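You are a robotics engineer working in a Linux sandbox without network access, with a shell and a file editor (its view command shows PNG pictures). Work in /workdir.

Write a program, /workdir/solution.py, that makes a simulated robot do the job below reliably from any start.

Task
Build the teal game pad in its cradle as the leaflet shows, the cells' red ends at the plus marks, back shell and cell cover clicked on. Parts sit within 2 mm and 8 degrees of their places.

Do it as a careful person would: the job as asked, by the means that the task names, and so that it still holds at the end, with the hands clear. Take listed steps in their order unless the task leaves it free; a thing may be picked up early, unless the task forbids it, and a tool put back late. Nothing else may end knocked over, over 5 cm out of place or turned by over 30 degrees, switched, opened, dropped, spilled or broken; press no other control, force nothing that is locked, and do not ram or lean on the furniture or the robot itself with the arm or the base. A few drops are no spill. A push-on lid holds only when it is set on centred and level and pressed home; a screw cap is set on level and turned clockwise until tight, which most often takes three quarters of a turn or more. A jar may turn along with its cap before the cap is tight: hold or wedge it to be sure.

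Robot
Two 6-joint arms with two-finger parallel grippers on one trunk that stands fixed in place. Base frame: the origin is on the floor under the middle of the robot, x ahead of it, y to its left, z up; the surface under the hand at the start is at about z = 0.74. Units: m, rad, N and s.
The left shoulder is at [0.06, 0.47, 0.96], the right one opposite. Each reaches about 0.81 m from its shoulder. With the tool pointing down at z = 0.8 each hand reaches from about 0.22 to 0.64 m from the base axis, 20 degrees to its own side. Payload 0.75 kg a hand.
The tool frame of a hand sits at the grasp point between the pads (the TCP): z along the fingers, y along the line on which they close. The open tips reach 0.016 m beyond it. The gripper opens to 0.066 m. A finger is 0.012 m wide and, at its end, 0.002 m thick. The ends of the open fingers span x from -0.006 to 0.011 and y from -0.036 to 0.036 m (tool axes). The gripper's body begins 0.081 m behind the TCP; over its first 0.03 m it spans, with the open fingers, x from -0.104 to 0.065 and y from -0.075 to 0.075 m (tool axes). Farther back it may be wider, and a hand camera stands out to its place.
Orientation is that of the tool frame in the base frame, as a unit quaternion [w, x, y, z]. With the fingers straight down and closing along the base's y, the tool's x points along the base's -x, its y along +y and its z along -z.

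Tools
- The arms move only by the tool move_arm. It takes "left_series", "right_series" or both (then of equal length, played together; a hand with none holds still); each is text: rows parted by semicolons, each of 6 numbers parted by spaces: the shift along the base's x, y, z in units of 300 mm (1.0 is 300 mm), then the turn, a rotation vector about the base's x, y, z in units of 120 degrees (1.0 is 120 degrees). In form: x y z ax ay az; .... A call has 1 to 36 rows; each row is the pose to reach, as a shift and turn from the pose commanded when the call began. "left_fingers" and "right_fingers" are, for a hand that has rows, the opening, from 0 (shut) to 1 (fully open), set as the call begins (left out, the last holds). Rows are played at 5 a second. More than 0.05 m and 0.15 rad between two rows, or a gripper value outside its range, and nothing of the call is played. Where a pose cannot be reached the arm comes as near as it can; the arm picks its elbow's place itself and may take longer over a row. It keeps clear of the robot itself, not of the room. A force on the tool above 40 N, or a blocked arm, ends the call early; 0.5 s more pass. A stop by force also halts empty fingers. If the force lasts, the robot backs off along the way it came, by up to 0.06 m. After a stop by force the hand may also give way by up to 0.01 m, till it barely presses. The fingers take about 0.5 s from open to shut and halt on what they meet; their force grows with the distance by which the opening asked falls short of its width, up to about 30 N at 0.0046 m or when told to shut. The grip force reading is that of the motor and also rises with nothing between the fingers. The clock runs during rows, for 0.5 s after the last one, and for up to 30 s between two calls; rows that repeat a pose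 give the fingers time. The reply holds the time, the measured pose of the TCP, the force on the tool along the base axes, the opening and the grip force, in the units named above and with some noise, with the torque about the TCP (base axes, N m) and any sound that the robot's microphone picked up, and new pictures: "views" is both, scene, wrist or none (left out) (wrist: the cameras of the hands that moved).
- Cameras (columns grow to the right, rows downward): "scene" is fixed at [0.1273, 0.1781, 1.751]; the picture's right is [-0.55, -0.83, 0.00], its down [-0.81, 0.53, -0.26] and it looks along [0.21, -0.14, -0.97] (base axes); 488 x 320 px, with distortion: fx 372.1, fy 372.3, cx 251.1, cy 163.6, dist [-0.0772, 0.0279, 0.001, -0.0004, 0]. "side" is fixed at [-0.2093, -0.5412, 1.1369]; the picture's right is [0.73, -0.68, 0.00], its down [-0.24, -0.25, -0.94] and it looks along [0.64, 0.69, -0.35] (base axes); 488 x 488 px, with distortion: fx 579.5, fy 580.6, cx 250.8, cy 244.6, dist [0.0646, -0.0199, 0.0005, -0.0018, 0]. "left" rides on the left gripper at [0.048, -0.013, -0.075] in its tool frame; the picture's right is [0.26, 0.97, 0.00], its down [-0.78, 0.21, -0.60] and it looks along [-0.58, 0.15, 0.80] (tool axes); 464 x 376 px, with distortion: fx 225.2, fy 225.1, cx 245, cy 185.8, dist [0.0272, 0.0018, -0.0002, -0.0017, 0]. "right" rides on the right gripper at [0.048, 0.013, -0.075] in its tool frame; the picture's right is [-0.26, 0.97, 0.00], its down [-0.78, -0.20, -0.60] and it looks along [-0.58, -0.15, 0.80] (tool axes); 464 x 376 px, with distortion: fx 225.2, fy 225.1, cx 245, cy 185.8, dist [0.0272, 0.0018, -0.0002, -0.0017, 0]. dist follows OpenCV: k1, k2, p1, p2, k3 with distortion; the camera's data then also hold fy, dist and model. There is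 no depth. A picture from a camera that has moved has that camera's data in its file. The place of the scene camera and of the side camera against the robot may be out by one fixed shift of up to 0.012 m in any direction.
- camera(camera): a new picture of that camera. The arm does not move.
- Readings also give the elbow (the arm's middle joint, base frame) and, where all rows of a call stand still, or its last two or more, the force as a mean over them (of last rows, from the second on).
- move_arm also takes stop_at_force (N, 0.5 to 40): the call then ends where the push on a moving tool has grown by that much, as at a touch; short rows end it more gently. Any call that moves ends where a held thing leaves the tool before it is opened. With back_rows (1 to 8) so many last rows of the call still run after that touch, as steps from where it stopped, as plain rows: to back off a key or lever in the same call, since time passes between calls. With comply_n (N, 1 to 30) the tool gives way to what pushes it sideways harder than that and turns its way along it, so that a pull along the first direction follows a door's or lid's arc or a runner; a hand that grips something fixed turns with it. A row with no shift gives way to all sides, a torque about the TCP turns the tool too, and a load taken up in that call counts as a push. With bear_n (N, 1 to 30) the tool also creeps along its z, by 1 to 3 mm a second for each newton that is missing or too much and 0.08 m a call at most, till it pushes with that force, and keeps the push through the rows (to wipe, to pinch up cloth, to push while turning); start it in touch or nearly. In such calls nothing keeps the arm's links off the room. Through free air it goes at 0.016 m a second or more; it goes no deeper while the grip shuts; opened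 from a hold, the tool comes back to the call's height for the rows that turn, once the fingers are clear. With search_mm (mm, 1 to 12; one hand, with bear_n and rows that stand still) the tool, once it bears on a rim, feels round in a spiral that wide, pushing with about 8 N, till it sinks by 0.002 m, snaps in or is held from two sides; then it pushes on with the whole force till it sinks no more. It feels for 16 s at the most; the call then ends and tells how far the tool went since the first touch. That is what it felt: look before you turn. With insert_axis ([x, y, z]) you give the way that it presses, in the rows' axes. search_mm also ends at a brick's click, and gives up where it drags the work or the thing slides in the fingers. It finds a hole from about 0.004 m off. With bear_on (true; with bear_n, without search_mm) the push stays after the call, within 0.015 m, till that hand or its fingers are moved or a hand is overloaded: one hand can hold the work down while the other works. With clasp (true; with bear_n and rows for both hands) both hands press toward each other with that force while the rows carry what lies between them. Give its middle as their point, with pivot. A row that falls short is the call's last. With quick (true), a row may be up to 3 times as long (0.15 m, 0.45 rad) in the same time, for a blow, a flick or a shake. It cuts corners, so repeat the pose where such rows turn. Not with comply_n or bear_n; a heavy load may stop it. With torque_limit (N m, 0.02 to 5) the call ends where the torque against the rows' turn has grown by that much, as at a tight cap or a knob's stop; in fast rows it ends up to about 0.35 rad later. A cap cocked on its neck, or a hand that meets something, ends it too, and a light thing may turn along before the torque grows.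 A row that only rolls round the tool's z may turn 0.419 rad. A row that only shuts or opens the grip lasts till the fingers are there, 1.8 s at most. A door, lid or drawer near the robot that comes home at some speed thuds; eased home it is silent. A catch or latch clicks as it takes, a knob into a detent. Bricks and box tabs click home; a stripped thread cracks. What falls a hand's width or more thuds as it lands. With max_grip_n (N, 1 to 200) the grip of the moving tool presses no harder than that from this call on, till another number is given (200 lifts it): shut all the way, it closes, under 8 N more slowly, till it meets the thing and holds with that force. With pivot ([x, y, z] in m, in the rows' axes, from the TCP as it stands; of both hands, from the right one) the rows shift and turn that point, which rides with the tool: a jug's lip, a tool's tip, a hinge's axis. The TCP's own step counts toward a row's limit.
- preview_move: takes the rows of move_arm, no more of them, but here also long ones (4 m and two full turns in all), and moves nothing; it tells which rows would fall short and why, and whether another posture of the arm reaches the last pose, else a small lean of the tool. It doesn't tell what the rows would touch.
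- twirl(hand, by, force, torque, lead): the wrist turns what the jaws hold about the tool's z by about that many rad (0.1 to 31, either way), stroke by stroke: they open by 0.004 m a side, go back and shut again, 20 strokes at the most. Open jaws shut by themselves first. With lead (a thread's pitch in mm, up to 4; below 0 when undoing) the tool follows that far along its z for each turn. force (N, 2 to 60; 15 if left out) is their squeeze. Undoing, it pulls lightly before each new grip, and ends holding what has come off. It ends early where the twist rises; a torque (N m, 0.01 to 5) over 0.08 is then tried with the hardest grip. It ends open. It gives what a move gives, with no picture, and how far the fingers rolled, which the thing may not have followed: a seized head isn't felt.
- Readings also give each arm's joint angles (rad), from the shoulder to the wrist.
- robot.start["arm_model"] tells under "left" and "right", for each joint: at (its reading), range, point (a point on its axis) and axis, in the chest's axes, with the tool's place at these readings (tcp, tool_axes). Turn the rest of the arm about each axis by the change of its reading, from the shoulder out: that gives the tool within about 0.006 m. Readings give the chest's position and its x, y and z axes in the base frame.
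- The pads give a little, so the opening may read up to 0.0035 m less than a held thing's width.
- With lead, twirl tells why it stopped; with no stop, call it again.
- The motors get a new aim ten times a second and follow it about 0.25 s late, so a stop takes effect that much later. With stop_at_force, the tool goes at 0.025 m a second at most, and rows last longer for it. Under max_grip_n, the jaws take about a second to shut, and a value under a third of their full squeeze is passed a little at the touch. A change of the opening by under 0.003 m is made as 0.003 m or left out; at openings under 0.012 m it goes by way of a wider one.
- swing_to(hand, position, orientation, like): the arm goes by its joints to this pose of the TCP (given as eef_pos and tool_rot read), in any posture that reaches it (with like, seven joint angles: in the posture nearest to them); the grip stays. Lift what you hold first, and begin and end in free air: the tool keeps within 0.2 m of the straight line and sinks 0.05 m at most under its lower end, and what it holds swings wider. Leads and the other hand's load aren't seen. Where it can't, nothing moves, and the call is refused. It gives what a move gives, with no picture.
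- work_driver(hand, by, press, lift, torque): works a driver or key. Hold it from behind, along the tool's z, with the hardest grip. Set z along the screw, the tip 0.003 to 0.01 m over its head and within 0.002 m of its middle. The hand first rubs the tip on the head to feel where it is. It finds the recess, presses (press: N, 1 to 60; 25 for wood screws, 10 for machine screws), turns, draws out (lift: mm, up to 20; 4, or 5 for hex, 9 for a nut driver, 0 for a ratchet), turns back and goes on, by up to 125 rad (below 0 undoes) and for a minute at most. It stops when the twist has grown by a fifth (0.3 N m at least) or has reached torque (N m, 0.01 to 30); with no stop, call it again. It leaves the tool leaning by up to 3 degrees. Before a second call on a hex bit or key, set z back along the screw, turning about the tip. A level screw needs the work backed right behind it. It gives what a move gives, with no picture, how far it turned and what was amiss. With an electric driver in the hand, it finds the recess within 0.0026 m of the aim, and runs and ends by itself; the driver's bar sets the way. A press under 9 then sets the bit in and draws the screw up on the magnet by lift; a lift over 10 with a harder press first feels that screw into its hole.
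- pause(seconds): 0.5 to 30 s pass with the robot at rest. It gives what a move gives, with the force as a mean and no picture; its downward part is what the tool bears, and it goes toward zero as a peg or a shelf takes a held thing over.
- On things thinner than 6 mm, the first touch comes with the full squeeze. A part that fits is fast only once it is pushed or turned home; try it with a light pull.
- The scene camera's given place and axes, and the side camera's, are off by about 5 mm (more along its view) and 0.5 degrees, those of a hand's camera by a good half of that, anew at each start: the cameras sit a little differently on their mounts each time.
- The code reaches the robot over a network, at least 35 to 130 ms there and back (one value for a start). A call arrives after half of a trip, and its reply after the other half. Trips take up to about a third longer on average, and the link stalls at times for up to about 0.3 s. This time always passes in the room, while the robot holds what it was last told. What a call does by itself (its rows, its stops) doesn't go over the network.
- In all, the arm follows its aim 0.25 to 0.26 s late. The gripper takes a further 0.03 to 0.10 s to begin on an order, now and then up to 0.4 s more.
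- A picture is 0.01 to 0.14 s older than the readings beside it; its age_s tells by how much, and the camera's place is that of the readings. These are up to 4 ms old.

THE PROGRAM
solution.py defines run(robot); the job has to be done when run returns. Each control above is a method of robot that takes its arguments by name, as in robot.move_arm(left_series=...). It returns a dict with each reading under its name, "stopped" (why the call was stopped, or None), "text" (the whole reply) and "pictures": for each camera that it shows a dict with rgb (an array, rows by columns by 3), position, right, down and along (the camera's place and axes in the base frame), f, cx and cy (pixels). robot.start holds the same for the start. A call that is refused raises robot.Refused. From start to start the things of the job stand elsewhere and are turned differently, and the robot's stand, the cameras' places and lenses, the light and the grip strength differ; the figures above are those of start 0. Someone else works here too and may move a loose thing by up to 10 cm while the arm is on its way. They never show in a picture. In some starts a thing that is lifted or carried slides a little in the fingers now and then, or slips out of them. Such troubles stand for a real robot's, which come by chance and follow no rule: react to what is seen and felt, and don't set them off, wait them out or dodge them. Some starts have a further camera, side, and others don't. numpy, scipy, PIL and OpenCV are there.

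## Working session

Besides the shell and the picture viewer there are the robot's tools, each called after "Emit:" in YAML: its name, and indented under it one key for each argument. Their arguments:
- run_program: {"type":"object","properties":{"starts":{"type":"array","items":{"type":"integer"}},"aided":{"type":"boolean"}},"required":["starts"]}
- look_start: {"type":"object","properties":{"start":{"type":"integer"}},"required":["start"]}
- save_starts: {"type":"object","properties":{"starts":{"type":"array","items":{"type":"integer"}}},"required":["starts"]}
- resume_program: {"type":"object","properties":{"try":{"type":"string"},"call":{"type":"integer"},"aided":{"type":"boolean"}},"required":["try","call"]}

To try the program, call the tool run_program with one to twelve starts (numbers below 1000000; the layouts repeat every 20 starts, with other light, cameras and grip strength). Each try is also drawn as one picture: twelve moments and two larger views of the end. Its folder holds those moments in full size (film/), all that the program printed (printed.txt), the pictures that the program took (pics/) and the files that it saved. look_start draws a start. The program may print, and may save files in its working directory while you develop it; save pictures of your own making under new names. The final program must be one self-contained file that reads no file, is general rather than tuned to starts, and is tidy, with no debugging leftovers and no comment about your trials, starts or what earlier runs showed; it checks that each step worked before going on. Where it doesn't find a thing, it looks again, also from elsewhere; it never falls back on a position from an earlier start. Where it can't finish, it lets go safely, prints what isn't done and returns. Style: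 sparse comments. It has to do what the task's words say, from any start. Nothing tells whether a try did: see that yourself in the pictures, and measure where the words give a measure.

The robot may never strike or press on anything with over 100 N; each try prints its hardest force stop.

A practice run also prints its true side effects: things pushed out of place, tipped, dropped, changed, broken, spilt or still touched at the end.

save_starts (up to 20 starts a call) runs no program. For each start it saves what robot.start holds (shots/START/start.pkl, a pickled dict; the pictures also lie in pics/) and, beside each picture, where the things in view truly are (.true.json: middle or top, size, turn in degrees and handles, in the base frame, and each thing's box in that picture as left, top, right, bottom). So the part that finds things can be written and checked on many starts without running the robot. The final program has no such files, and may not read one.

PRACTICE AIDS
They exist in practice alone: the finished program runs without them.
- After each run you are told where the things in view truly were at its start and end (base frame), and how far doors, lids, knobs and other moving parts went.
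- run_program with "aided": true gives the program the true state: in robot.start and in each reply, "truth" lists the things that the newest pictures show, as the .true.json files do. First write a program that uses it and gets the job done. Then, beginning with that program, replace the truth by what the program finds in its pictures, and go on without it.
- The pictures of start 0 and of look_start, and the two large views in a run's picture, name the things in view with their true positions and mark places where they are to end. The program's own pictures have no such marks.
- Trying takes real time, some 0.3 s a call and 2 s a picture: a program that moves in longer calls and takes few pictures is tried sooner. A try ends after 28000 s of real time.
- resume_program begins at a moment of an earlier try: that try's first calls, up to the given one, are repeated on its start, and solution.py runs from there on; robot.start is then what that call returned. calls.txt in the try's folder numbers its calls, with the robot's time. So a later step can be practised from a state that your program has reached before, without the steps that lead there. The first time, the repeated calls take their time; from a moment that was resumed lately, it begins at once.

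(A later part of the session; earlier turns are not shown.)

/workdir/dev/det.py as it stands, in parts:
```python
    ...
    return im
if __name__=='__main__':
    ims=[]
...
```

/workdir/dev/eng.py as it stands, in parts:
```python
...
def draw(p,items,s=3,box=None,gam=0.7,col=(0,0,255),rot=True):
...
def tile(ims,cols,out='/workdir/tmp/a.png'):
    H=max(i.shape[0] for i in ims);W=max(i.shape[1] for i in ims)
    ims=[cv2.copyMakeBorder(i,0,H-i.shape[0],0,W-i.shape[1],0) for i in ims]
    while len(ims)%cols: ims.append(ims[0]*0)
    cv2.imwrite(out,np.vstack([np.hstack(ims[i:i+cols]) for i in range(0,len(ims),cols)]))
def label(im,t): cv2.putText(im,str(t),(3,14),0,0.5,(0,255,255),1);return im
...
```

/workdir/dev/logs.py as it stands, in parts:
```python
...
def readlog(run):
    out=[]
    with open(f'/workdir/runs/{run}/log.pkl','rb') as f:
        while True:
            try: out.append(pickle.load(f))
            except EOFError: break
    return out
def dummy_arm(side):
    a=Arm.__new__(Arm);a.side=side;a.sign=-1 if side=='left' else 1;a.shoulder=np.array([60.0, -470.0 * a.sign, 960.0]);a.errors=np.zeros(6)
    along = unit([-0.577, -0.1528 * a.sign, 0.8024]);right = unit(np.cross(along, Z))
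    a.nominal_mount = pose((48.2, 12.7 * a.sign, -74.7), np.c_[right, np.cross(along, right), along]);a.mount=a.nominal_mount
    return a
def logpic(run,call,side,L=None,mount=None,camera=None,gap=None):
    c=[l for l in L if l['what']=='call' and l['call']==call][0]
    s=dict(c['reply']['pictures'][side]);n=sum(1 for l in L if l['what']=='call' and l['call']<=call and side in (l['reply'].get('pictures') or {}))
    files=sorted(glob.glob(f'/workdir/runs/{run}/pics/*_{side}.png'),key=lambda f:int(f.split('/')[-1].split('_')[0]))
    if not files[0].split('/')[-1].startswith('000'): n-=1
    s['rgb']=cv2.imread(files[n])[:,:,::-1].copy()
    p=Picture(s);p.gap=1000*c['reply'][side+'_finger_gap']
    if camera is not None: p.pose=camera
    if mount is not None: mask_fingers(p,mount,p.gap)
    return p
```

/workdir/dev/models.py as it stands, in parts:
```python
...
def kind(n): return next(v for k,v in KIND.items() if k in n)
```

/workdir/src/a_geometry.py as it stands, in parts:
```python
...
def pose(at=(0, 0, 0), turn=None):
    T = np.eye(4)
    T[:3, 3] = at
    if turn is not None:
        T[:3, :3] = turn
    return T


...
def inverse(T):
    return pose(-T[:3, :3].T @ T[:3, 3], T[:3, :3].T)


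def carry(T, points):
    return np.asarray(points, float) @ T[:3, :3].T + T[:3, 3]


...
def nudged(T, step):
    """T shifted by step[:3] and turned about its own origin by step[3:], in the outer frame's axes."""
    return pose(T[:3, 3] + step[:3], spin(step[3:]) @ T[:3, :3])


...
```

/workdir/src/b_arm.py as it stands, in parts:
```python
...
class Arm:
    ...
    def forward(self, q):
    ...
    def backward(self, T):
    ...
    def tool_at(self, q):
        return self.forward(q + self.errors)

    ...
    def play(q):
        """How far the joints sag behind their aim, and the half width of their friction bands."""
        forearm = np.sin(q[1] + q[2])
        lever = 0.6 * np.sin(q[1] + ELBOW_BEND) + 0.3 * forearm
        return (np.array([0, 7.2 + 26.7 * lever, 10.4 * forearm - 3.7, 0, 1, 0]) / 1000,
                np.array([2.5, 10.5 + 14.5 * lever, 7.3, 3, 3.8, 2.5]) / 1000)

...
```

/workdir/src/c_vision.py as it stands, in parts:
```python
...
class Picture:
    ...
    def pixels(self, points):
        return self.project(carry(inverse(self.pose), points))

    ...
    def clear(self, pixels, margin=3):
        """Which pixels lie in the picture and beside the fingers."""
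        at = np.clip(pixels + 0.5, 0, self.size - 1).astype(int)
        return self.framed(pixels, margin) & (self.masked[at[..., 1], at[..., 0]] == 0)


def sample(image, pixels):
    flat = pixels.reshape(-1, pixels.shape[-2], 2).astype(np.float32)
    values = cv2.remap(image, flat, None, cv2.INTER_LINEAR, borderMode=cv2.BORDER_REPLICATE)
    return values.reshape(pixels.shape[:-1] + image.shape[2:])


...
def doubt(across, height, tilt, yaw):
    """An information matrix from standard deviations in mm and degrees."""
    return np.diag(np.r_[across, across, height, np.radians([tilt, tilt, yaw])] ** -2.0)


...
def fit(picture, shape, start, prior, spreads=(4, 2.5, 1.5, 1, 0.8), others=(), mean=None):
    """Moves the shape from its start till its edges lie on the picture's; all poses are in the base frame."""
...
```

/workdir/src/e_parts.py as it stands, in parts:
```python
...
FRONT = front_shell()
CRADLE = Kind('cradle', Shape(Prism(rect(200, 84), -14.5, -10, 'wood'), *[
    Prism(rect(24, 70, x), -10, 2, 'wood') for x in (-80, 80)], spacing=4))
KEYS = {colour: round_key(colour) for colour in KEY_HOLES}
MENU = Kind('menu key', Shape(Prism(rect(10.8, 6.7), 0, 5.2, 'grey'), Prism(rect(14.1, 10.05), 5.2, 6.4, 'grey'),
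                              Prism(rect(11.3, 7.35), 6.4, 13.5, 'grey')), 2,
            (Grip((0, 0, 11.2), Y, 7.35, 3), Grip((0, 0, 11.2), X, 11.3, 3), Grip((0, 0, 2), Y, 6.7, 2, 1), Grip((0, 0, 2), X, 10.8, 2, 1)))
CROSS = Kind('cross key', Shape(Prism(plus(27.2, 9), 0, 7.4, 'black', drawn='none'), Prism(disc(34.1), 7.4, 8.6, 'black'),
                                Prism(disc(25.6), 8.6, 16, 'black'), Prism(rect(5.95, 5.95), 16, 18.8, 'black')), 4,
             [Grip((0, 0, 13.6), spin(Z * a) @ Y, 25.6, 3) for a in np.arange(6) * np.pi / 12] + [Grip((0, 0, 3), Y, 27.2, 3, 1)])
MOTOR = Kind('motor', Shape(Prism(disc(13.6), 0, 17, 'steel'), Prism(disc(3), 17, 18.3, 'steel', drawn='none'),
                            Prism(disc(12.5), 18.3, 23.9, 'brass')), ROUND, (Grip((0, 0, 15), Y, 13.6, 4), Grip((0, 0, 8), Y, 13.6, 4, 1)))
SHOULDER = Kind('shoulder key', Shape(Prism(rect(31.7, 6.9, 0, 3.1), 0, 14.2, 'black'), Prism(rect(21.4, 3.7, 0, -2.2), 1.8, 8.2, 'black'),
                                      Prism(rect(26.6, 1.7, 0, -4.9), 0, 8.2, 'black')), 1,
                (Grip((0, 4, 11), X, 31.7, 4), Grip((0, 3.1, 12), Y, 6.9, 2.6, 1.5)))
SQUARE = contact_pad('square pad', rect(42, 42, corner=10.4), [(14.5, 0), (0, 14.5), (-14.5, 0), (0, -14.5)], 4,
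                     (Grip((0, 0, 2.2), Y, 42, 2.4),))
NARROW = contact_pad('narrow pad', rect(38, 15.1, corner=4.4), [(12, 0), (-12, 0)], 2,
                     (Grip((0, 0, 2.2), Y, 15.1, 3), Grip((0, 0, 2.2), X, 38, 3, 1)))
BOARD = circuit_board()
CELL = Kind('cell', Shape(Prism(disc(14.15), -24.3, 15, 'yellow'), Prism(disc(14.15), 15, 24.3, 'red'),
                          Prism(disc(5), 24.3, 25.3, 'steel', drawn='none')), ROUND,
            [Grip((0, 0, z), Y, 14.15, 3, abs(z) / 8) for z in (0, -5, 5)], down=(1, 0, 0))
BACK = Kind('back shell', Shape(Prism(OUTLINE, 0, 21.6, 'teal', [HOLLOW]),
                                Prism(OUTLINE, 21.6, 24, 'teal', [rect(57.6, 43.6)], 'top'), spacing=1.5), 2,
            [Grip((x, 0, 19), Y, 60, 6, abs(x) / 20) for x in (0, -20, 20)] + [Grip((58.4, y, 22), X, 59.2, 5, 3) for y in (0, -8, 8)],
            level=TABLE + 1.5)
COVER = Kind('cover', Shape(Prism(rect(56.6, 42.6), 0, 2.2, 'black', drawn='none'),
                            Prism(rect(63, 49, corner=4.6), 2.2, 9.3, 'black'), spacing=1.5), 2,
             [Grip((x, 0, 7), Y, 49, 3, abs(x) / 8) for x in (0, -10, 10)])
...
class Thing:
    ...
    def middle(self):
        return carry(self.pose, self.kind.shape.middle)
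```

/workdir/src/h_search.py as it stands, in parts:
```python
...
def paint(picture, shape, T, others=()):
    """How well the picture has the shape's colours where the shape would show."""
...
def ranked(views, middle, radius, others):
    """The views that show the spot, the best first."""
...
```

```bash
cd /workdir; cut -c1-190 runs/013_start46/trace.txt | grep -v "   held\|   base" | head -150
```

```text
[8] mount 0.95 [ 4.09  1.77 -3.69  0.07  0.33 -0.03]
[15] mount 0.93 [ 1.04  0.62 -0.21 -0.18 -0.29 -0.08]
[15] mat [378. -20.] shell [380.  -26.  754.6]
[16] shell left 0.5 593
[18] shell left 0.75 519
[20] shell left 0.8 403
[21] shell left 0.74 599
[22] shell left 0.72 403
[23] shell left 0.79 575
[25] shell right 0.71 429
[26] shell right 0.81 587
[27] shell right 0.74 422
[28] shell right 0.74 415
[29] shell right 0.81 408
[30] shell right 0.8 445
[30] calib [377.49  -3.18 754.6 ] -89.49 [array([-15.72,  -5.7 ,   0.1 ,  25.99,  17.87,  33.07]), array([-30.74,  -5.53,   5.22,  86.42, -21.5 , -19.59])]
[48] found square pad 0.32*@[363 203 756] 0.28*@[362 268 757]
[48] found cell 0.81*@[230  69 745] 0.81*@[ 277 -132  745]
[48] found cross key 0.64*@[ 411 -199  748]
[48] found motor 0.73*@[ 317 -180  749] 0.67*@[ 262 -219  750] 0.33@[220  83 745] 0.29@[233  66 753]
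[48] found pink key 0.75*@[202  21 747]
[48] found purple key 0.61*@[451  80 748]
[48] calib2 [377.06  -2.72 755.5 ] -89.78 [array([-14.84, -10.77,   5.85,  24.  ,  15.45,  30.19]), array([-30.08,  -6.76,   4.33,  87.64, -20.18, -13.64])]
[48] found back shell 0.47*@[495 -35 756]
[48] found board 0.68*@[468 168 759]
[48] found square pad 0.31*@[362 203 756] 0.28*@[362 269 757]
[48] found cover 0.37*@[542 285 742] 0.32@[495 -37 740] 0.30@[545  30 741]
[48] found narrow pad 0.40*@[363 151 756]
[48] found cell 0.81*@[230  70 746] 0.81*@[ 276 -132  745]
[48] found cross key 0.68*@[ 412 -199  747]
[48] found shoulder key 0.76*@[ 301 -283  746] 0.29*@[444 309 745]
[48] found motor 0.74*@[ 316 -179  750] 0.68*@[ 262 -219  751]
[48] found menu key 0.74*@[ 228 -241  746] 0.37@[ 374 -143  748] 0.32*@[ 230 -323  746]
[48] found pink key 0.76*@[202  22 747]
[48] found orange key 0.82*@[ 424 -149  747] 0.32@[ 220 -463  745]
[48] found purple key 0.61*@[450  80 749]
[48] found white key 0.74*@[ 374 -143  747] 0.52@[ 228 -241  746] 0.41@[ 229 -324  746]
[48] STEP pink key right 4.33 seat lean 24.03 24.03 [201.62  22.44 747.22] width 10.9
[49]    see 0.7 0.7 64 [ 0.14  0.87  0.05  0.03  0.04 -0.  ]
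[50]    see 0.57 0.69 80 [ 0.21 -0.01  0.12 -0.05 -0.04  0.  ]
[51]    see 0.4 0.7 79 [-0.09 -0.01  0.03  0.01 -0.01  0.  ]
[52]    gap 9.5 10.9 18.7 miss [-0.23  0.63  0.38 -0.2  -0.09  0.08]
[54]   ERR [ 0.57  1.02 28.63  0.24  0.08 -0.48] [0.8 1.6 1.3]
[55]   ERR [-0.15  0.7  14.44 -0.04 -0.13 -0.05] [-4.1 -5.3  1.4]
[56]   ERR [-0.63 -1.07  6.95  0.17 -0.08  0.27] [1.4 1.  1.6]
[57]   ERR [ 0.24 -1.34  6.55 -0.4   0.02 -0.07] [2.3 2.  1.3]
[58]   ERR [ 0.21  0.54  6.83  0.05  0.2  -0.01] [-1.4 -3.4  0.1]
[59]   ERR [-1.69  1.02  6.25  0.43  0.49  0.13] [ -5.9 -11.9   9. ]
[59]  PUSH pink key 0 0 [-1.69  1.02  6.25]
[60]   ERR [-1.37  0.67  5.95  0.02  0.36 -0.02] [4.5 5.7 2.6]
[60]  PUSH pink key 0 1 [-1.37  0.67  5.95]
[62]   ERR [-1.35  0.55  8.94  0.16  0.32  0.21] [ 3.1  4.7 -0.2]
[63]   ERR [ 1.2  -0.66  7.43 -0.16 -0.19  0.4 ] [1.7 4.1 0.4]
[64]   ERR [ 0.38  0.21  8.23 -0.04 -0.15 -0.13] [-1.8 -3.3  1.8]
[65]   ERR [-1.08  0.75  5.79  0.16  0.53 -0.32] [-1.9 -4.5  9.7]
[65]  PUSH pink key 1 0 [-1.08  0.75  5.79]
[66]   ERR [-0.71  0.67  5.34  0.15  0.35 -0.13] [ 0.3 -1.6  6.3]
[66]  PUSH pink key 1 1 [-0.71  0.67  5.34]
[68]   ERR [-0.17  0.75  9.21  0.23  0.38 -0.02] [0.4 1.  0.9]
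[69]   ERR [1.28 0.34 6.27 0.12 0.05 0.02] [-4.9 -7.   1. ]
[70]   ERR [ 0.89 -0.29  6.64 -0.04  0.05  0.02] [-4.  -7.3  1.4]
[71]   ERR [ 0.06 -0.08  3.85  0.02  0.11  0.1 ] [ -7.2 -12.7   7.8]
[71]  PUSH pink key 2 0 [ 0.06 -0.08  3.85]
[72]   ERR [ 0.68  0.27  3.37  0.08  0.06 -0.03] [ 1.4  1.6 -0.9]
[72]  PUSH pink key 2 1 [0.68 0.27 3.37]
[74]   ERR [-1.03 -0.65  9.63 -0.15  0.12 -0.06] [1.6 0.1 0.6]
[75]   ERR [-0.36  0.17  5.56  0.09 -0.02 -0.04] [-4.  -6.8  2.8]
[76]   ERR [-1.15  0.96  5.56  0.35  0.29 -0.01] [ -7.6 -15.1  11.7]
[76]  PUSH pink key 3 0 [-1.15  0.96  5.56]
[77]   ERR [-1.14  0.92  5.54  0.02  0.4  -0.15] [ 0.6 -2.4  6.5]
[77]  PUSH pink key 3 1 [-1.14  0.92  5.54]
[79]   ERR [-1.89  2.65 10.96  0.26  0.43 -0.2 ] [-4.9 -6.   0.2]
[80]   ERR [ 1.18 -0.87  5.02  0.04 -0.4   0.36] [2.4 1.  2. ]
[81]   ERR [-1.19  0.99  8.66 -0.28  0.22  0.02] [-2.2 -1.9  0.3]
[82]   ERR [-0.88  1.38  5.24  0.09  0.5   0.1 ] [-4.  -7.5 11.4]
[82]  PUSH pink key 4 0 [-0.88  1.38  5.24]
[83]   ERR [-0.9   1.3   5.22  0.02  0.56  0.02] [5.9 5.2 7.2]
[83]  PUSH pink key 4 1 [-0.9   1.3   5.22]
[85]   ERR [-0.68 -0.17  9.25  0.18  0.28  0.14] [-2.4 -4.6  3. ]
[86]   ERR [ 0.95 -1.38  4.98 -0.35 -0.25 -0.3 ] [-4.7 -7.3  1.3]
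[87]   ERR [ 0.41 -0.79  5.63 -0.03 -0.21  0.17] [ 0.2  0.2 -2.1]
[88]   ERR [-0.76 -1.1   5.27 -0.15  0.46  0.16] [-5.2 -9.5 12.8]
[88]  PUSH pink key 5 0 [-0.76 -1.1   5.27]
[89]   ERR [-0.65 -1.14  5.06 -0.08  0.22  0.07] [-3.2 -4.4  6.2]
[89]  PUSH pink key 5 1 [-0.65 -1.14  5.06]
[91]   ERR [-0.24  2.12  9.8   0.46  0.39 -0.15] [-3.2 -5.   0.6]
[92]   ERR [ 2.19 -1.39  5.53 -0.38 -0.15  0.08] [-0.6 -1.7  3.6]
[93]   ERR [0.58 0.75 8.11 0.1  0.02 0.06] [-3.9 -4.4 -1.7]
[94]   ERR [ 0.6  -0.25  3.2   0.01  0.24 -0.05] [-1.2 -5.3 12.6]
[94]  PUSH pink key 6 0 [ 0.6  -0.25  3.2 ]
[96]  CHECK pink key 0.71 50 [ 0.13 -0.07  0.94  1.33  1.21 -0.  ]
[96] STEP orange key right 3.34 relay lean 5.99 6.0 [ 424.13 -149.28  747.03] width 10.9
[97]    see 0.79 0.79 67 [-0.13 -0.44  0.06  0.    0.03  0.  ]
[98]    see 0.79 0.8 91 [0.17 0.41 0.05 0.03 0.02 0.  ]
[99]    see 0.67 0.77 93 [-0.12 -0.35  0.04 -0.04 -0.   -0.  ]
[100]    gap 9.4 10.9 19.7 miss [-0.06  0.7  -0.48 -0.25 -0.11 -0.21]
[106] STEP orange key left 0.25 seat lean 0.0 0.15 [303.93   3.78 747.25] width 10.9
[109]    see 0.27 0.67 86 [-0.9  -2.32  0.14  0.03 -0.06  0.  ]
[109] SETBACK the orange key is not where it was
[111] seek orange key 60 0.69@[302.   1. 747.] up1.00
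[111] STEP orange key left 0.23 seat lean 1.46 0.15 [302.08   1.26 747.28] width 10.9
[112]    see 0.63 0.64 84 [-0.04  0.   -0.   -0.01 -0.01  0.  ]
[113]    see 0.62 0.65 94 [ 0.38  0.11 -0.11  0.08 -0.04 -0.  ]
[114]    see 0.42 0.59 97 [ 0.12 -0.09  0.04 -0.02 -0.02  0.  ]
[115]    gap 9.4 10.9 19.7 miss [0.48 0.79 0.41 0.08 0.2  0.01]
[117]   ERR [-1.58  1.61 27.88 -0.22 -0.36 -0.02] [ 0.6 -0.9  2.5]
[118]   ERR [-0.49 -1.48 13.8  -0.23  0.3   0.01] [0.4 0.7 1. ]
[119]   ERR [-0.48 -1.17  6.55 -0.1   0.34  0.02] [-2.1  0.7  1.5]
[120]   ERR [-0.29 -0.21  6.58 -0.18  0.06 -0.01] [ 0.1 -0.5 -1.2]
[121]   ERR [ 0.16 -0.06 -0.31  0.15  0.08 -0.01] [-1.1  2.8  6.4]
[121]  PUSH orange key 0 0 [ 0.16 -0.06 -0.31]
[123]  CHECK orange key 0.74 85 [ 0.12 -0.17  0.5   0.73 -0.27 -0.  ]
[123] STEP purple key left 0.8 seat lean 0.06 0.45 [450.45  80.08 749.24] width 10.9
[124]    see 0.08 0.63 84 [ 0.96  0.15  0.04 -0.01 -0.02  0.  ]
[124] SETBACK the purple key is not where it was
[126] seek purple key 60 0.72@[451.  81. 748.] up1.00
[126] STEP purple key left 0.78 seat lean 0.61 0.45 [451.09  80.59 748.3 ] width 10.9
[127]    see 0.58 0.7 86 [-0.4   0.02 -0.01  0.07  0.02 -0.  ]
[128]    see 0.45 0.66 95 [ 0.15  0.04  0.05  0.04 -0.    0.  ]
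[129]    see 0.34 0.56 97 [-0.21  0.11  0.13 -0.1  -0.01 -0.  ]
[130]    gap 9.5 10.9 19.5 miss [ 0.12 -0.3   0.04  0.18  0.05  0.02]
[132]   ERR [-1.38 -1.13 27.24  0.6  -0.08 -0.03] [ 0.7 -1.2  1.3]
[133]   ERR [ 0.61 -0.57 14.33  0.03  0.05 -0.02] [-4.6  6.   1. ]
[134]   ERR [-0.23 -0.58  6.82 -0.34  0.06  0.01] [ 1.8 -1.1  2.4]
[135]   ERR [-1.28 -0.2   5.1  -0.1   0.18  0.03] [ 4.4 -6.7 -1.1]
[136]   ERR [ 1.9   1.42 11.01  0.26 -0.48  0.07] [ 5.3 -8.1 -2. ]
[137]   ERR [ 0.02 -0.12 -0.98 -0.06 -0.02 -0.14] [-4.5  5.8  4.1]
[137]  PUSH purple key 0 0 [ 0.02 -0.12 -0.98]
[139]  CHECK purple key 0.61 76 [-0.05 -0.21 -0.09  1.24 -0.57 -0.  ]
[139] STEP white key right 1.61 seat lean 12.03 12.14 [ 374.36 -143.17  746.96] width 10.9
[141]    see 0.8 0.83 70 [-0.74  0.13  0.08  0.04  0.03 -0.  ]
[142]    see 0.72 0.84 78 [ 0.28  0.03  0.1  -0.01  0.03  0.  ]
[143]    see 0.62 0.82 76 [ 0.4  -0.09  0.04 -0.01  0.02  0.  ]
[144]    gap 9.7 10.9 18.5 miss [ 0.01 -0.74  0.57  0.28 -0.04 -0.05]
[146]   ERR [ 0.26 -0.23 28.87  0.27  0.33 -0.04] [0.3 1.1 1.7]
[147]   ERR [-0.91  0.57 13.52  0.08  0.03  0.01] [ -4.6 -10.9   0.3]
[148]   ERR [ 0.49 -0.25  7.4  -0.18  0.08  0.02] [0.6 2.4 1.5]
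[149]   ERR [ 0.74 -0.07  7.61 -0.3  -0.25 -0.14] [-4.5 -9.5  1.3]
[150]   ERR [ 0.13  0.29  6.23 -0.15 -0.1   0.12] [ 5.3 11.5 -2.5]
[151]   ERR [ 0.15  0.08 -0.36  0.23  0.05 -0.13] [1.3 2.6 5.5]
[151]  PUSH white key 0 0 [ 0.15  0.08 -0.36]
[153]  CHECK white key 0.81 56 [ 0.28  0.09 -0.47  0.68  1.28  0.  ]
[153] STEP menu key right 4.77 relay lean 18.15 18.0 [ 229.54 -323.45  746.4 ] width 11.3
[154]    see 0.0 0.72 108 [-0.4  -0.08 -0.07 -0.02  0.04 -1.26]
[154] SETBACK the menu key is not where it was
[154] STEP menu key right 4.94 seat lean 18.14 18.13 [ 227.54 -240.68  746.41] width 7.35
[155]    see 0.0 0.83 100 [-0.08  0.02 -0.03  0.07  0.05 -0.49]
[155] SETBACK the menu key is not where it was
[157] seek menu key 60 0.80@[ 227. -241.  747.] up1.00 0.00@[ 271. -283.  747.] up0.30
[157] STEP menu key right 4.88 seat lean 16.5 18.13 [ 227.44 -240.81  746.84] width 7.35
```

```bash
cd /workdir; cat > dev/t38.py <<'E'
exec(open('/workdir/dev/logs.py').read())
run=sys.argv[1];L=readlog(run);A={k:dummy_arm(k) for k in('left','right')};prev={}
lo,hi=eval(sys.argv[2])
for l in L:
    if l['what']!='follow': continue
    a=A[l['side']];q=l['q'];sag,band=a.play(q);cmd=a.backward(nudged(a.forward(l['aim']),-l['drift']))
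    p=prev.get(l['side']);prev[l['side']]=l
    if p is None or not lo<=l['call']<=hi: continue
    f=lambda v:' '.join(f'{x*1000:6.1f}' for x in v)
    print(l['call'],'F' if l['free'] else ' ','want',f(l['path'][-1]-p['q']),'| miss',f(q-l['path'][-1]),'| lead',f(cmd+sag-q))
print(band*1000,q)
E
python dev/t38.py 013_start46 "(54,94)"
```

```text
54 F want -192.0  -70.5   68.9  -43.7 -532.6 1310.7 | miss   -0.3   -0.2   -1.8   -4.2   -3.1    9.6 | lead   -3.2   23.8    3.8    9.4   -4.8  -18.2
55 F want    0.1   29.2   -4.3   13.6  -17.1  -21.4 | miss   -0.1    2.1   -6.6   -5.5    5.6    6.0 | lead   -2.3   21.9   -4.6   14.5  -10.8  -22.5
56 F want    0.5    9.6    7.4    7.7  -17.8  -10.2 | miss    3.3   -0.1    0.6   -5.0   -0.7    0.8 | lead   -1.5   22.7    6.9   17.3   -7.9  -21.2
57 F want   -2.9   -0.7   -0.1    3.2    1.4    0.8 | miss   -0.4    2.2   -0.9    5.8    3.5   -1.0 | lead   -4.4   13.1    6.8    8.9   -4.2  -14.7
58 F want    0.3   -0.9   -1.8   -7.0   -1.7    2.0 | miss   -0.6    0.6    2.0    0.9   -3.7   -2.2 | lead   -0.6    3.3   -9.1    6.1   -6.1  -13.4
59   want    1.6   16.9   -4.0    1.0   -9.7   -2.1 | miss    0.7  -11.9   -2.5   -2.5    3.3    1.2 | lead   -0.2   33.5   -5.1   15.0  -11.8  -21.1
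60   want   -0.5   -1.8   11.1   -0.1    1.6    2.4 | miss   -1.7    1.6   -8.8    6.4    2.0   -4.4 | lead   -2.7    1.6   15.6    4.9   -2.9  -10.3
61   want    0.7  -11.8    2.7   -9.7   12.7    9.7 | miss    0.5    4.4   -3.0   -6.4   10.4    2.9 | lead   -0.1  -26.8    9.6   12.9  -11.4  -17.5
62 F want   -0.5    2.0    3.1    8.7  -16.6   -6.1 | miss    0.5   -2.5    1.3    3.5   -3.1   -6.9 | lead   -5.0    0.2    5.4    9.0   -5.3  -12.9
63 F want    0.2    0.5    2.4   -4.0    1.8    6.8 | miss   -1.5   -0.4   -0.3    0.9    7.3   -7.3 | lead   -0.9    6.0    6.6    3.4   -6.7   -3.7
64 F want    1.4    0.7   -0.7   -2.1   -6.7    8.0 | miss    0.4   -0.3   -3.6   -5.4    5.4    7.4 | lead    0.5   13.8    3.1    9.4  -15.4  -15.4
65   want    0.1   17.9    1.4    9.9  -19.7  -14.0 | miss    0.3  -13.0    1.1    1.1    2.1    7.0 | lead    0.5   36.1    6.5   11.0  -13.8  -22.9
66   want    0.4    1.1    3.1   -4.1    5.7   -1.8 | miss   -0.7   -1.4   -2.1    1.1   -3.2    0.5 | lead    1.5   24.4    9.8    4.6   -1.0  -16.1
67   want   -0.3  -11.7    0.2   -7.4   17.5    6.6 | miss    1.3    3.3    0.1   -1.9    0.9    2.0 | lead   -3.4  -24.4    7.7    7.9   -5.4  -12.5
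68 F want   -1.3    3.1    0.1    4.2   -7.1   -5.1 | miss   -0.5   -4.6    5.3    2.0   -7.0   -4.0 | lead   -3.7   14.6    2.4   10.0   -4.9  -11.7
69 F want    0.4    3.7   -3.4   -3.4    6.9    4.0 | miss   -0.0    1.4    0.8   -2.3   -2.6   -0.1 | lead   -0.1   23.9  -10.3    7.0    1.7   -8.4
70 F want    0.7   -0.1   -4.7   -1.2    6.3    3.8 | miss    0.1    2.2   -1.2   -0.5    0.3   -0.0 | lead    0.9   20.6   -8.6    6.0   -0.2   -8.3
71   want    0.3   16.4   -2.9    2.7  -12.8   -4.8 | miss    1.4   -5.5   -8.7   -5.0   12.8    6.8 | lead   -0.4   29.7   -0.8   16.9  -20.3  -20.4
72   want   -1.1   -2.1    4.9   -1.1   -1.4    0.8 | miss    1.0    1.6   -3.2   -4.4    1.1    4.4 | lead   -5.0    1.7    8.4   10.3   -8.7  -12.8
73   want    1.6   -9.4  -10.0   -6.5   19.8   10.7 | miss   -0.3    3.6   -1.6   -1.0    5.8    2.0 | lead    1.3  -23.7   -7.8    6.7   -6.0  -10.0
74 F want    0.3    2.8    1.8    3.1  -12.1   -4.9 | miss    0.6   -3.0   -1.9    0.7    5.2    2.8 | lead    0.4   10.5    7.2   11.0  -12.8  -16.0
75 F want   -0.2    4.3   -1.4   -3.1   -2.7   -0.6 | miss    0.1    3.6   -0.7   -3.5   -2.3    1.9 | lead   -1.4   22.0   -7.4    8.8   -8.1  -16.5
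76   want    0.0   14.5   -2.8    5.6   -9.9   -6.7 | miss   -0.1  -13.0    1.1   -5.3    4.8    4.2 | lead   -1.2   37.2   -9.3   18.2  -14.0  -19.7
77   want    1.1    2.0    1.9    1.0    3.7    1.6 | miss   -2.1   -0.6   -4.4    4.2    0.5   -1.3 | lead    2.8   24.8   10.9    8.3   -2.2   -9.0
78   want    0.2   -9.9   -2.7   -9.8   17.7    7.5 | miss    1.5    3.3    0.8    6.4   -3.5   -0.3 | lead   -0.8  -23.6   -8.7    0.3    1.5   -9.8
79 F want   -1.4    3.0   -0.6   -4.4   -2.7   -2.6 | miss    0.5   -2.2   -5.6   -1.3   -1.0    3.9 | lead   -4.8   11.8   -2.4    8.0   -8.4  -19.1
80 F want    0.7    2.5    5.3   -0.2    1.5   -2.5 | miss    1.7   -0.1    6.2   -5.0   -0.0   -2.3 | lead   -1.2   25.3    3.1   12.0   -1.2  -14.7
81 F want   -2.1   -1.8   -3.4    4.6   -0.6    2.2 | miss   -1.2    2.9   -8.9    5.3    7.6   -2.0 | lead   -4.1    4.6    0.9   10.3  -15.4   -9.0
82   want    1.6   14.1    8.2   -2.1  -22.3   -3.8 | miss   -1.6  -11.9    2.0    4.8    3.5   -4.5 | lead    1.8   36.1    7.8    2.6  -15.3  -11.0
83   want    1.9   -0.6    4.8   -7.7    2.0    8.4 | miss   -1.9    0.5   -4.3    8.2   -1.9   -7.3 | lead    2.1   17.8   14.3   -1.0   -2.4   -3.0
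84   want    4.1  -12.9    1.3  -14.9   16.7   17.2 | miss   -0.1    2.2    2.2    3.4   -0.6   -5.3 | lead    0.3  -22.7    8.4    3.9   -4.2   -4.8
85 F want    0.1    4.1   -2.0   -1.5   -5.7    2.5 | miss    0.3   -3.5    1.6    1.3   -3.5   -3.7 | lead   -0.2   24.1   -6.0    6.1   -8.6   -6.5
86 F want    0.5    3.2   -1.6   -2.6    3.1    5.4 | miss   -0.2    3.7    0.3   -0.2    2.7    5.5 | lead    0.2   22.1   -5.5    6.7   -5.4  -13.7
87 F want    0.3   -4.2    0.4   -0.3   -2.3   -5.8 | miss    0.2    5.0   -3.2   -2.6    1.6   -0.5 | lead   -0.2  -24.6    2.3    9.7  -13.3  -15.3
88   want    0.0   12.3    2.9    6.7  -18.1   -5.5 | miss   -0.9  -11.6   -0.6    6.8   10.1   -4.2 | lead    0.9   34.2   10.7    7.1  -21.9  -11.6
89   want    0.1    2.4   -0.9  -11.0    1.5    9.0 | miss    1.1   -1.3   -1.5    4.1    1.0   -2.2 | lead   -1.0   23.8    2.4    3.4   -5.3   -8.3
90   want   -2.4  -13.2    3.2   -7.6   11.6    5.8 | miss   -0.9    3.6    2.5    4.4   -2.9   -2.3 | lead   -4.2  -25.4    7.8    3.3   -1.7   -8.0
91 F want    0.9    2.7   -2.3   -2.5   -3.4   -0.5 | miss   -0.4   -3.7   -0.4   -2.2   -6.6    0.1 | lead    0.4    9.3   -3.9    9.9   -5.5  -15.4
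92 F want    0.2    2.3    1.7    2.3    7.1   -1.6 | miss    0.2    1.7    4.1    3.8    0.7   -1.7 | lead    0.0   22.7    6.3   10.7   -1.7  -13.7
93 F want    0.6   -2.5   -1.5   -5.1   -3.1    3.7 | miss    0.1    3.4  -10.1   -3.9    6.3    2.5 | lead   -0.0   -5.6    4.3   11.1  -15.5  -12.2
94   want    0.0   14.7    6.0    6.9  -18.6   -7.7 | miss    0.5   -8.5    0.9    0.2    4.5    3.5 | lead   -0.4   31.0   11.3   14.5  -15.8  -19.5
[ 2.5 13.8  7.3  3.   3.8  2.5] [ 0.61 -0.29  2.21 -0.08  1.24  0.6 ]
```

```bash
cd /workdir; cat > dev/sv.py <<'E'
exec(open('/workdir/dev/logs.py').read())
KINDS = {k.name: k for k in [*KEYS.values(), MENU, CROSS, MOTOR, SHOULDER, SQUARE, NARROW, BOARD, CELL, BACK, COVER, FRONT, CRADLE]}
def survey_of(run):
    L=readlog(run);S=[l for l in L if l['what']=='survey'][0];A={k:dummy_arm(k) for k in('left','right')}
    for a,(m,e) in zip(A.values(),S['arms']): a.mount,a.errors,a.mat=m,e,S['mat']
    V=[]
    for l in L:
        if l['what']=='call' and l['call']<=S['call']:
            for side in l['reply'].get('pictures') or {}:
                a=A[side];p=logpic(run,l['call'],side,L,a.mount);p.arm=a;p.q=a.backward(p.read@inverse(a.nominal_mount));p.pose=a.tool_at(p.q)@a.mount;p.call=l['call'];V.append(p)
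    return A,V,S,[Thing(KINDS[n],T) for n,T in S['things']]
def ortho(V,box=(130,780,-520,520),z=742,s=1):
    xs,ys=np.arange(box[1],box[0],-1/s),np.arange(box[3],box[2],-1/s);G=np.stack([*np.meshgrid(xs,ys,indexing='ij'),np.full((len(xs),len(ys)),z)],-1)
    acc=np.zeros(G.shape);W=np.zeros(G.shape[:2])
    for p in V:
        uv=p.pixels(G);d=G-p.pose[:3,3];n=np.linalg.norm(d,axis=2);w=p.clear(uv)*(carry(inverse(p.pose),G)[...,2]>30)*(-d[...,2]/n)**6*(200/n)**2
        acc+=w[...,None]*sample(p.smooth,uv);W+=w
    return (acc/np.maximum(W,1e-12)[...,None])[...,::-1].astype(np.uint8)
def plot(V,things,box=(150,780,-520,520),s=1.2):
    im=ortho(V,box,750,s);px=lambda P:np.c_[(box[3]-P[:,1])*s,(box[1]-P[:,0])*s].astype(np.int32)
    for t in things:
        cv2.polylines(im,[cv2.convexHull(px(carry(t.pose,t.kind.shape.corners)))],1,(0,0,255));cv2.putText(im,t.kind.name[:6],px(t.middle[None])[0]+(8,-8),0,.4,(0,255,255))
    return im
def crops(V,t,n=4,size=190):
    out=[]
    for p in ranked(V,t.middle,t.kind.shape.radius,[])[:n]:
        u=p.pixels(t.middle);h=(t.kind.shape.radius*1.2+6)*225/np.linalg.norm(p.pose[:3,3]-t.middle)
        im=draw(p,[(t.kind.shape,inverse(p.pose)@t.pose)],size/2/h,np.r_[u-h,u+h],gam=.9)
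        out.append(label(cv2.resize(im,(size,size)),f'{p.call} p{paint(p,t.kind.shape,t.pose):.2f} s{fit(p,t.kind.shape,t.pose,doubt(.5,.5,.3,1.5),(1.5,1)).support:.2f}'))
    return out
if __name__=='__main__':
    ims=[]
    for r in sys.argv[1:]:
        A,V,S,T=survey_of(r);ims.append(plot(V,T))
    tile(ims,1 if len(ims)<3 else 2)
E
cat > dev/t39.py <<'E'
exec(open('/workdir/dev/sv.py').read().split("if __name__")[0])
A,V,S,T=survey_of('013_start46');im=plot(V,T)
c=sum((crops(V,t,size=156) for t in T if t.kind in(SQUARE,NARROW,MENU,COVER)),[])
tile(c,8,'/workdir/tmp/b.png');cv2.imwrite('/workdir/tmp/a.png',np.vstack([im,cv2.imread('/workdir/tmp/b.png')]))
E
python dev/t39.py
```

```text
(no output)
```

View /workdir/tmp/a.png

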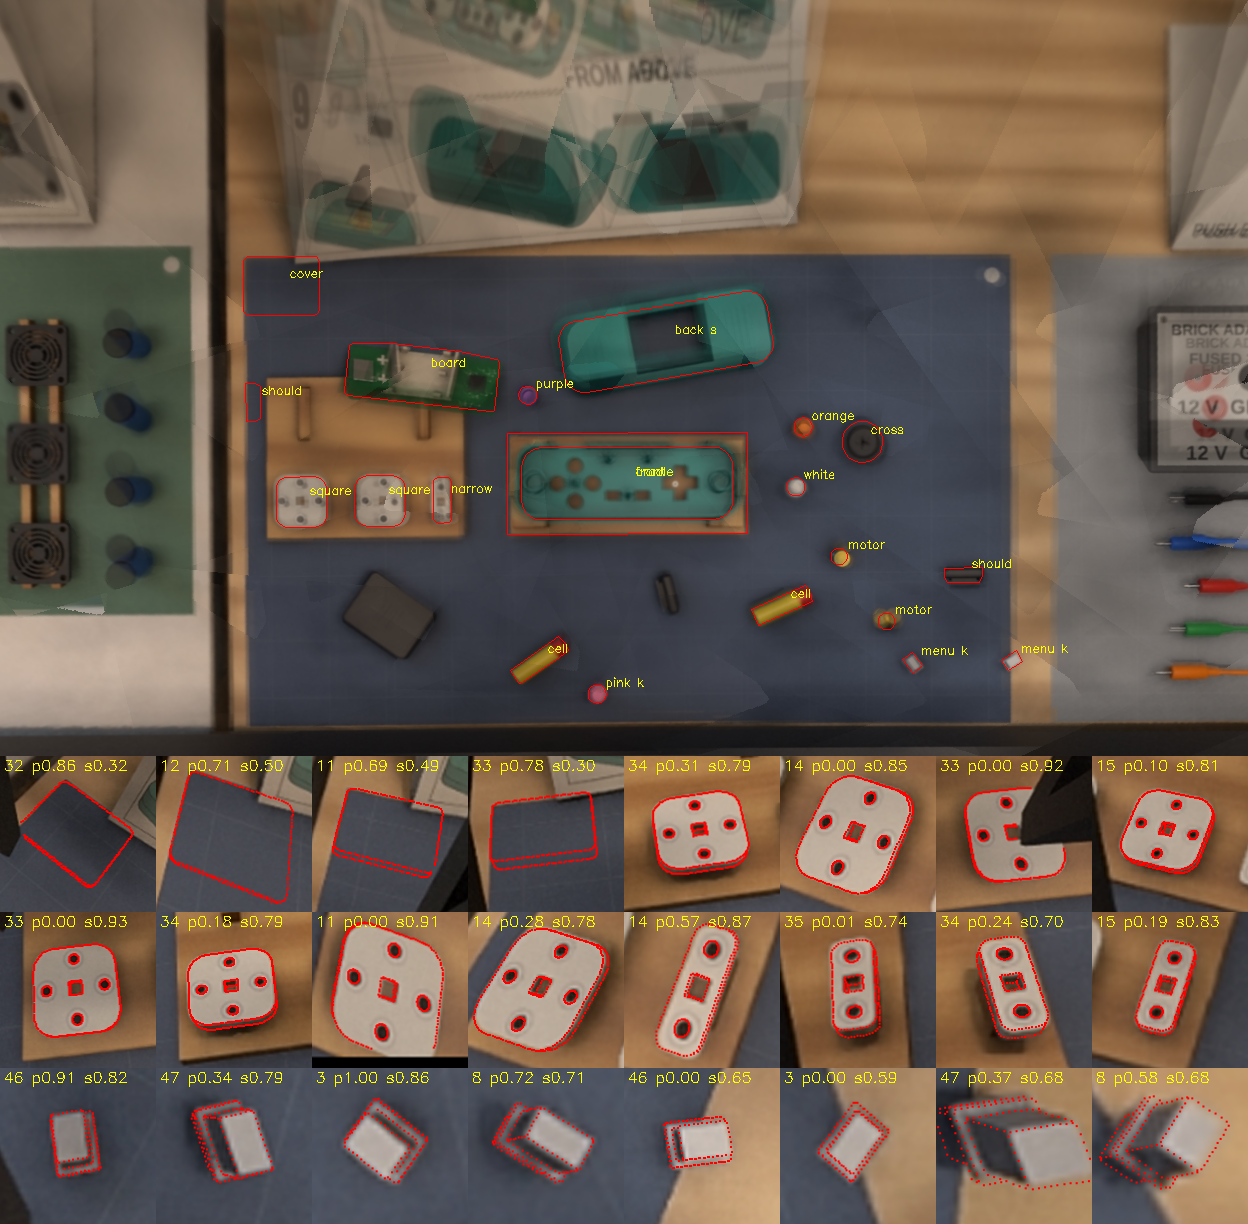

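```bash
cd /workdir; cat > dev/t40.py <<'E'
exec(open('/workdir/dev/logs.py').read())
import os
A={k:dummy_arm(k) for k in('left','right')}
for run in sorted(os.listdir('/workdir/runs')):
    if run[:3] not in sys.argv[1:]: continue
    L=readlog(run);prev={};out={'left':[],'right':[]};o3={'left':[],'right':[]}
    for l in L:
        if l['what']!='follow': continue
        a=A[l['side']];q=l['q'];cmd=a.backward(nudged(a.forward(l['aim']),-l['drift']));l['lead']=cmd+a.play(q)[0]-q
        p=prev.get(l['side']);prev[l['side']]=l
        if p is None: continue
        path=np.vstack([p['q'],l['path']]);l['d']=path[-1]-path[max(len(path)-4,0)];l['mv']=q-p['q']
        if 'd' in p and np.linalg.norm(a.forward(q)[:3,3]-a.forward(p['q'])[:3,3])<45 and abs(l['force'][2])<5 and abs(p['force'][2])<5:
            for j,o in((1,out),(2,o3)):
                if l['d'][j]*p['d'][j]<0 and min(abs(l['d'][j]),abs(p['d'][j]),abs(l['mv'][j]),abs(p['mv'][j]))>.006:
                    o[l['side']].append((.6*np.sin(q[1]+.2)+.3*np.sin(q[1]+q[2]),abs(l['lead'][j]-p['lead'][j])*500,a.play(q)[1][j]*1000))
    for k in out:
        print(run,k,'q2:',' '.join(f'{x:.2f}:{b:.0f}/{m:.0f}' for x,b,m in sorted(out[k])[:12]),'| q3:',' '.join(f'{b:.0f}' for x,b,m in sorted(o3[k])[:12]))
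E
python dev/t40.py 010 011 013
```

```text
010_start20 left q2: 0.72:23/21 0.73:23/21 0.77:23/22 0.86:23/23 0.86:24/23 0.86:29/23 | q3: 10 10 5 6
010_start20 right q2:  | q3: 9 18 11 7
010_start26 left q2:  | q3: 6 8 4
010_start26 right q2: 0.44:19/17 0.46:17/17 0.47:2/17 0.65:18/20 0.66:1/20 0.72:22/21 0.78:21/22 0.82:14/22 0.83:26/22 0.84:21/23 | q3: 5 5 6 13 5 12 4
010_start28 left q2: 0.76:21/22 | q3: 6 1
010_start28 right q2: 0.58:20/19 0.75:23/21 0.82:22/22 0.83:21/23 | q3: 5 3 7 6 8 0
010_start29 left q2: 0.74:23/21 0.76:21/22 0.83:27/23 0.83:27/23 | q3: 5 4 5 1 2 6
010_start29 right q2: 0.65:20/20 0.67:17/20 0.73:22/21 0.75:21/21 0.86:20/23 | q3: 7 4 9 6 3
011_start0 left q2:  | q3: 
011_start0 right q2:  | q3: 
011_start1 left q2:  | q3: 
011_start1 right q2:  | q3: 
011_start2 left q2:  | q3: 
011_start2 right q2:  | q3: 
011_start3 left q2:  | q3: 
011_start3 right q2:  | q3: 
013_start46 left q2: 0.72:26/21 0.77:23/22 0.78:22/22 0.79:25/22 0.81:20/22 0.81:24/22 | q3: 10 3
013_start46 right q2: 0.43:16/17 0.50:2/18 0.57:18/19 0.62:23/19 0.71:22/21 0.73:19/21 0.74:22/21 0.79:21/22 0.81:25/22 | q3: 2 5 9 9 6 7 3 2
```

```bash
cd /workdir; python dev/show.py 013_start46 "[59,71,94,96]" "s=3.5,half=(65,60),cols=4"; grep "^\[9[3-6]\]\|^\[7[01]\]" runs/013_start46/trace.txt | cut -c1-150; tail -12 runs/013_start46/trace.txt | cut -c1-200
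```

```text
[70]    held 0.66 31 [ 0.02 -0.01 -0.01  0.01  0.11  0.  ]
[70]    base 0.79 314 [ 0.19  0.12 -0.1  -0.01 -0.    0.  ]
[70]   ERR [ 0.89 -0.29  6.64 -0.04  0.05  0.02] [-4.  -7.3  1.4]
[71]    held 0.6 25 [-0.05 -0.02 -0.02  0.01  0.12  0.  ]
[71]    base 0.77 306 [ 0.14  0.83 -0.07  0.03 -0.   -0.02]
[71]   ERR [ 0.06 -0.08  3.85  0.02  0.11  0.1 ] [ -7.2 -12.7   7.8]
[71]  PUSH pink key 2 0 [ 0.06 -0.08  3.85]
[93]    held 0.61 32 [ 0.01  0.02 -0.03  0.01  0.04  0.  ]
[93]    base 0.78 318 [ 0.25  0.21  0.25 -0.03  0.02  0.01]
[93]   ERR [0.58 0.75 8.11 0.1  0.02 0.06] [-3.9 -4.4 -1.7]
[94]    held 0.67 34 [-0.09 -0.11 -0.09 -0.01  0.1  -0.  ]
[94]    base 0.75 312 [-0.08 -0.09 -0.07  0.03  0.   -0.03]
[94]   ERR [ 0.6  -0.25  3.2   0.01  0.24 -0.05] [-1.2 -5.3 12.6]
[94]  PUSH pink key 6 0 [ 0.6  -0.25  3.2 ]
[96]    base 0.76 362 [-0.18 -0.1  -0.38 -0.03 -0.01  0.01]
[96]  CHECK pink key 0.71 50 [ 0.13 -0.07  0.94  1.33  1.21 -0.  ]
[96] STEP orange key right 3.34 relay lean 5.99 6.0 [ 424.13 -149.28  747.03] width 10.9
[155] SETBACK the menu key is not where it was
[157] seek menu key 60 0.80@[ 227. -241.  747.] up1.00 0.00@[ 271. -283.  747.] up0.30
[157] STEP menu key right 4.88 seat lean 16.5 18.13 [ 227.44 -240.81  746.84] width 7.35
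[158]    see 0.0 0.84 108 [-0.08  0.26 -0.01  0.06  0.09  0.93]
[158] SETBACK the menu key is not where it was
[160] seek menu key 60 0.72@[ 227. -241.  748.] up-1.00 0.00@[ 283. -277.  749.] up0.41
[160] STEP menu key left inf seat lean 175.81 0.14 [ 227.37 -240.86  748.25] width 7.35
[160] SETBACK the menu key cannot be reached
[160] STEP menu key left inf seat lean 175.81 0.14 [ 227.37 -240.86  748.25] width 7.35
[160] SETBACK the menu key cannot be reached
[160] STEP menu key left inf seat lean 175.81 0.14 [ 227.37 -240.86  748.25] width 7.35
[160] SETBACK the menu key cannot be reached
```

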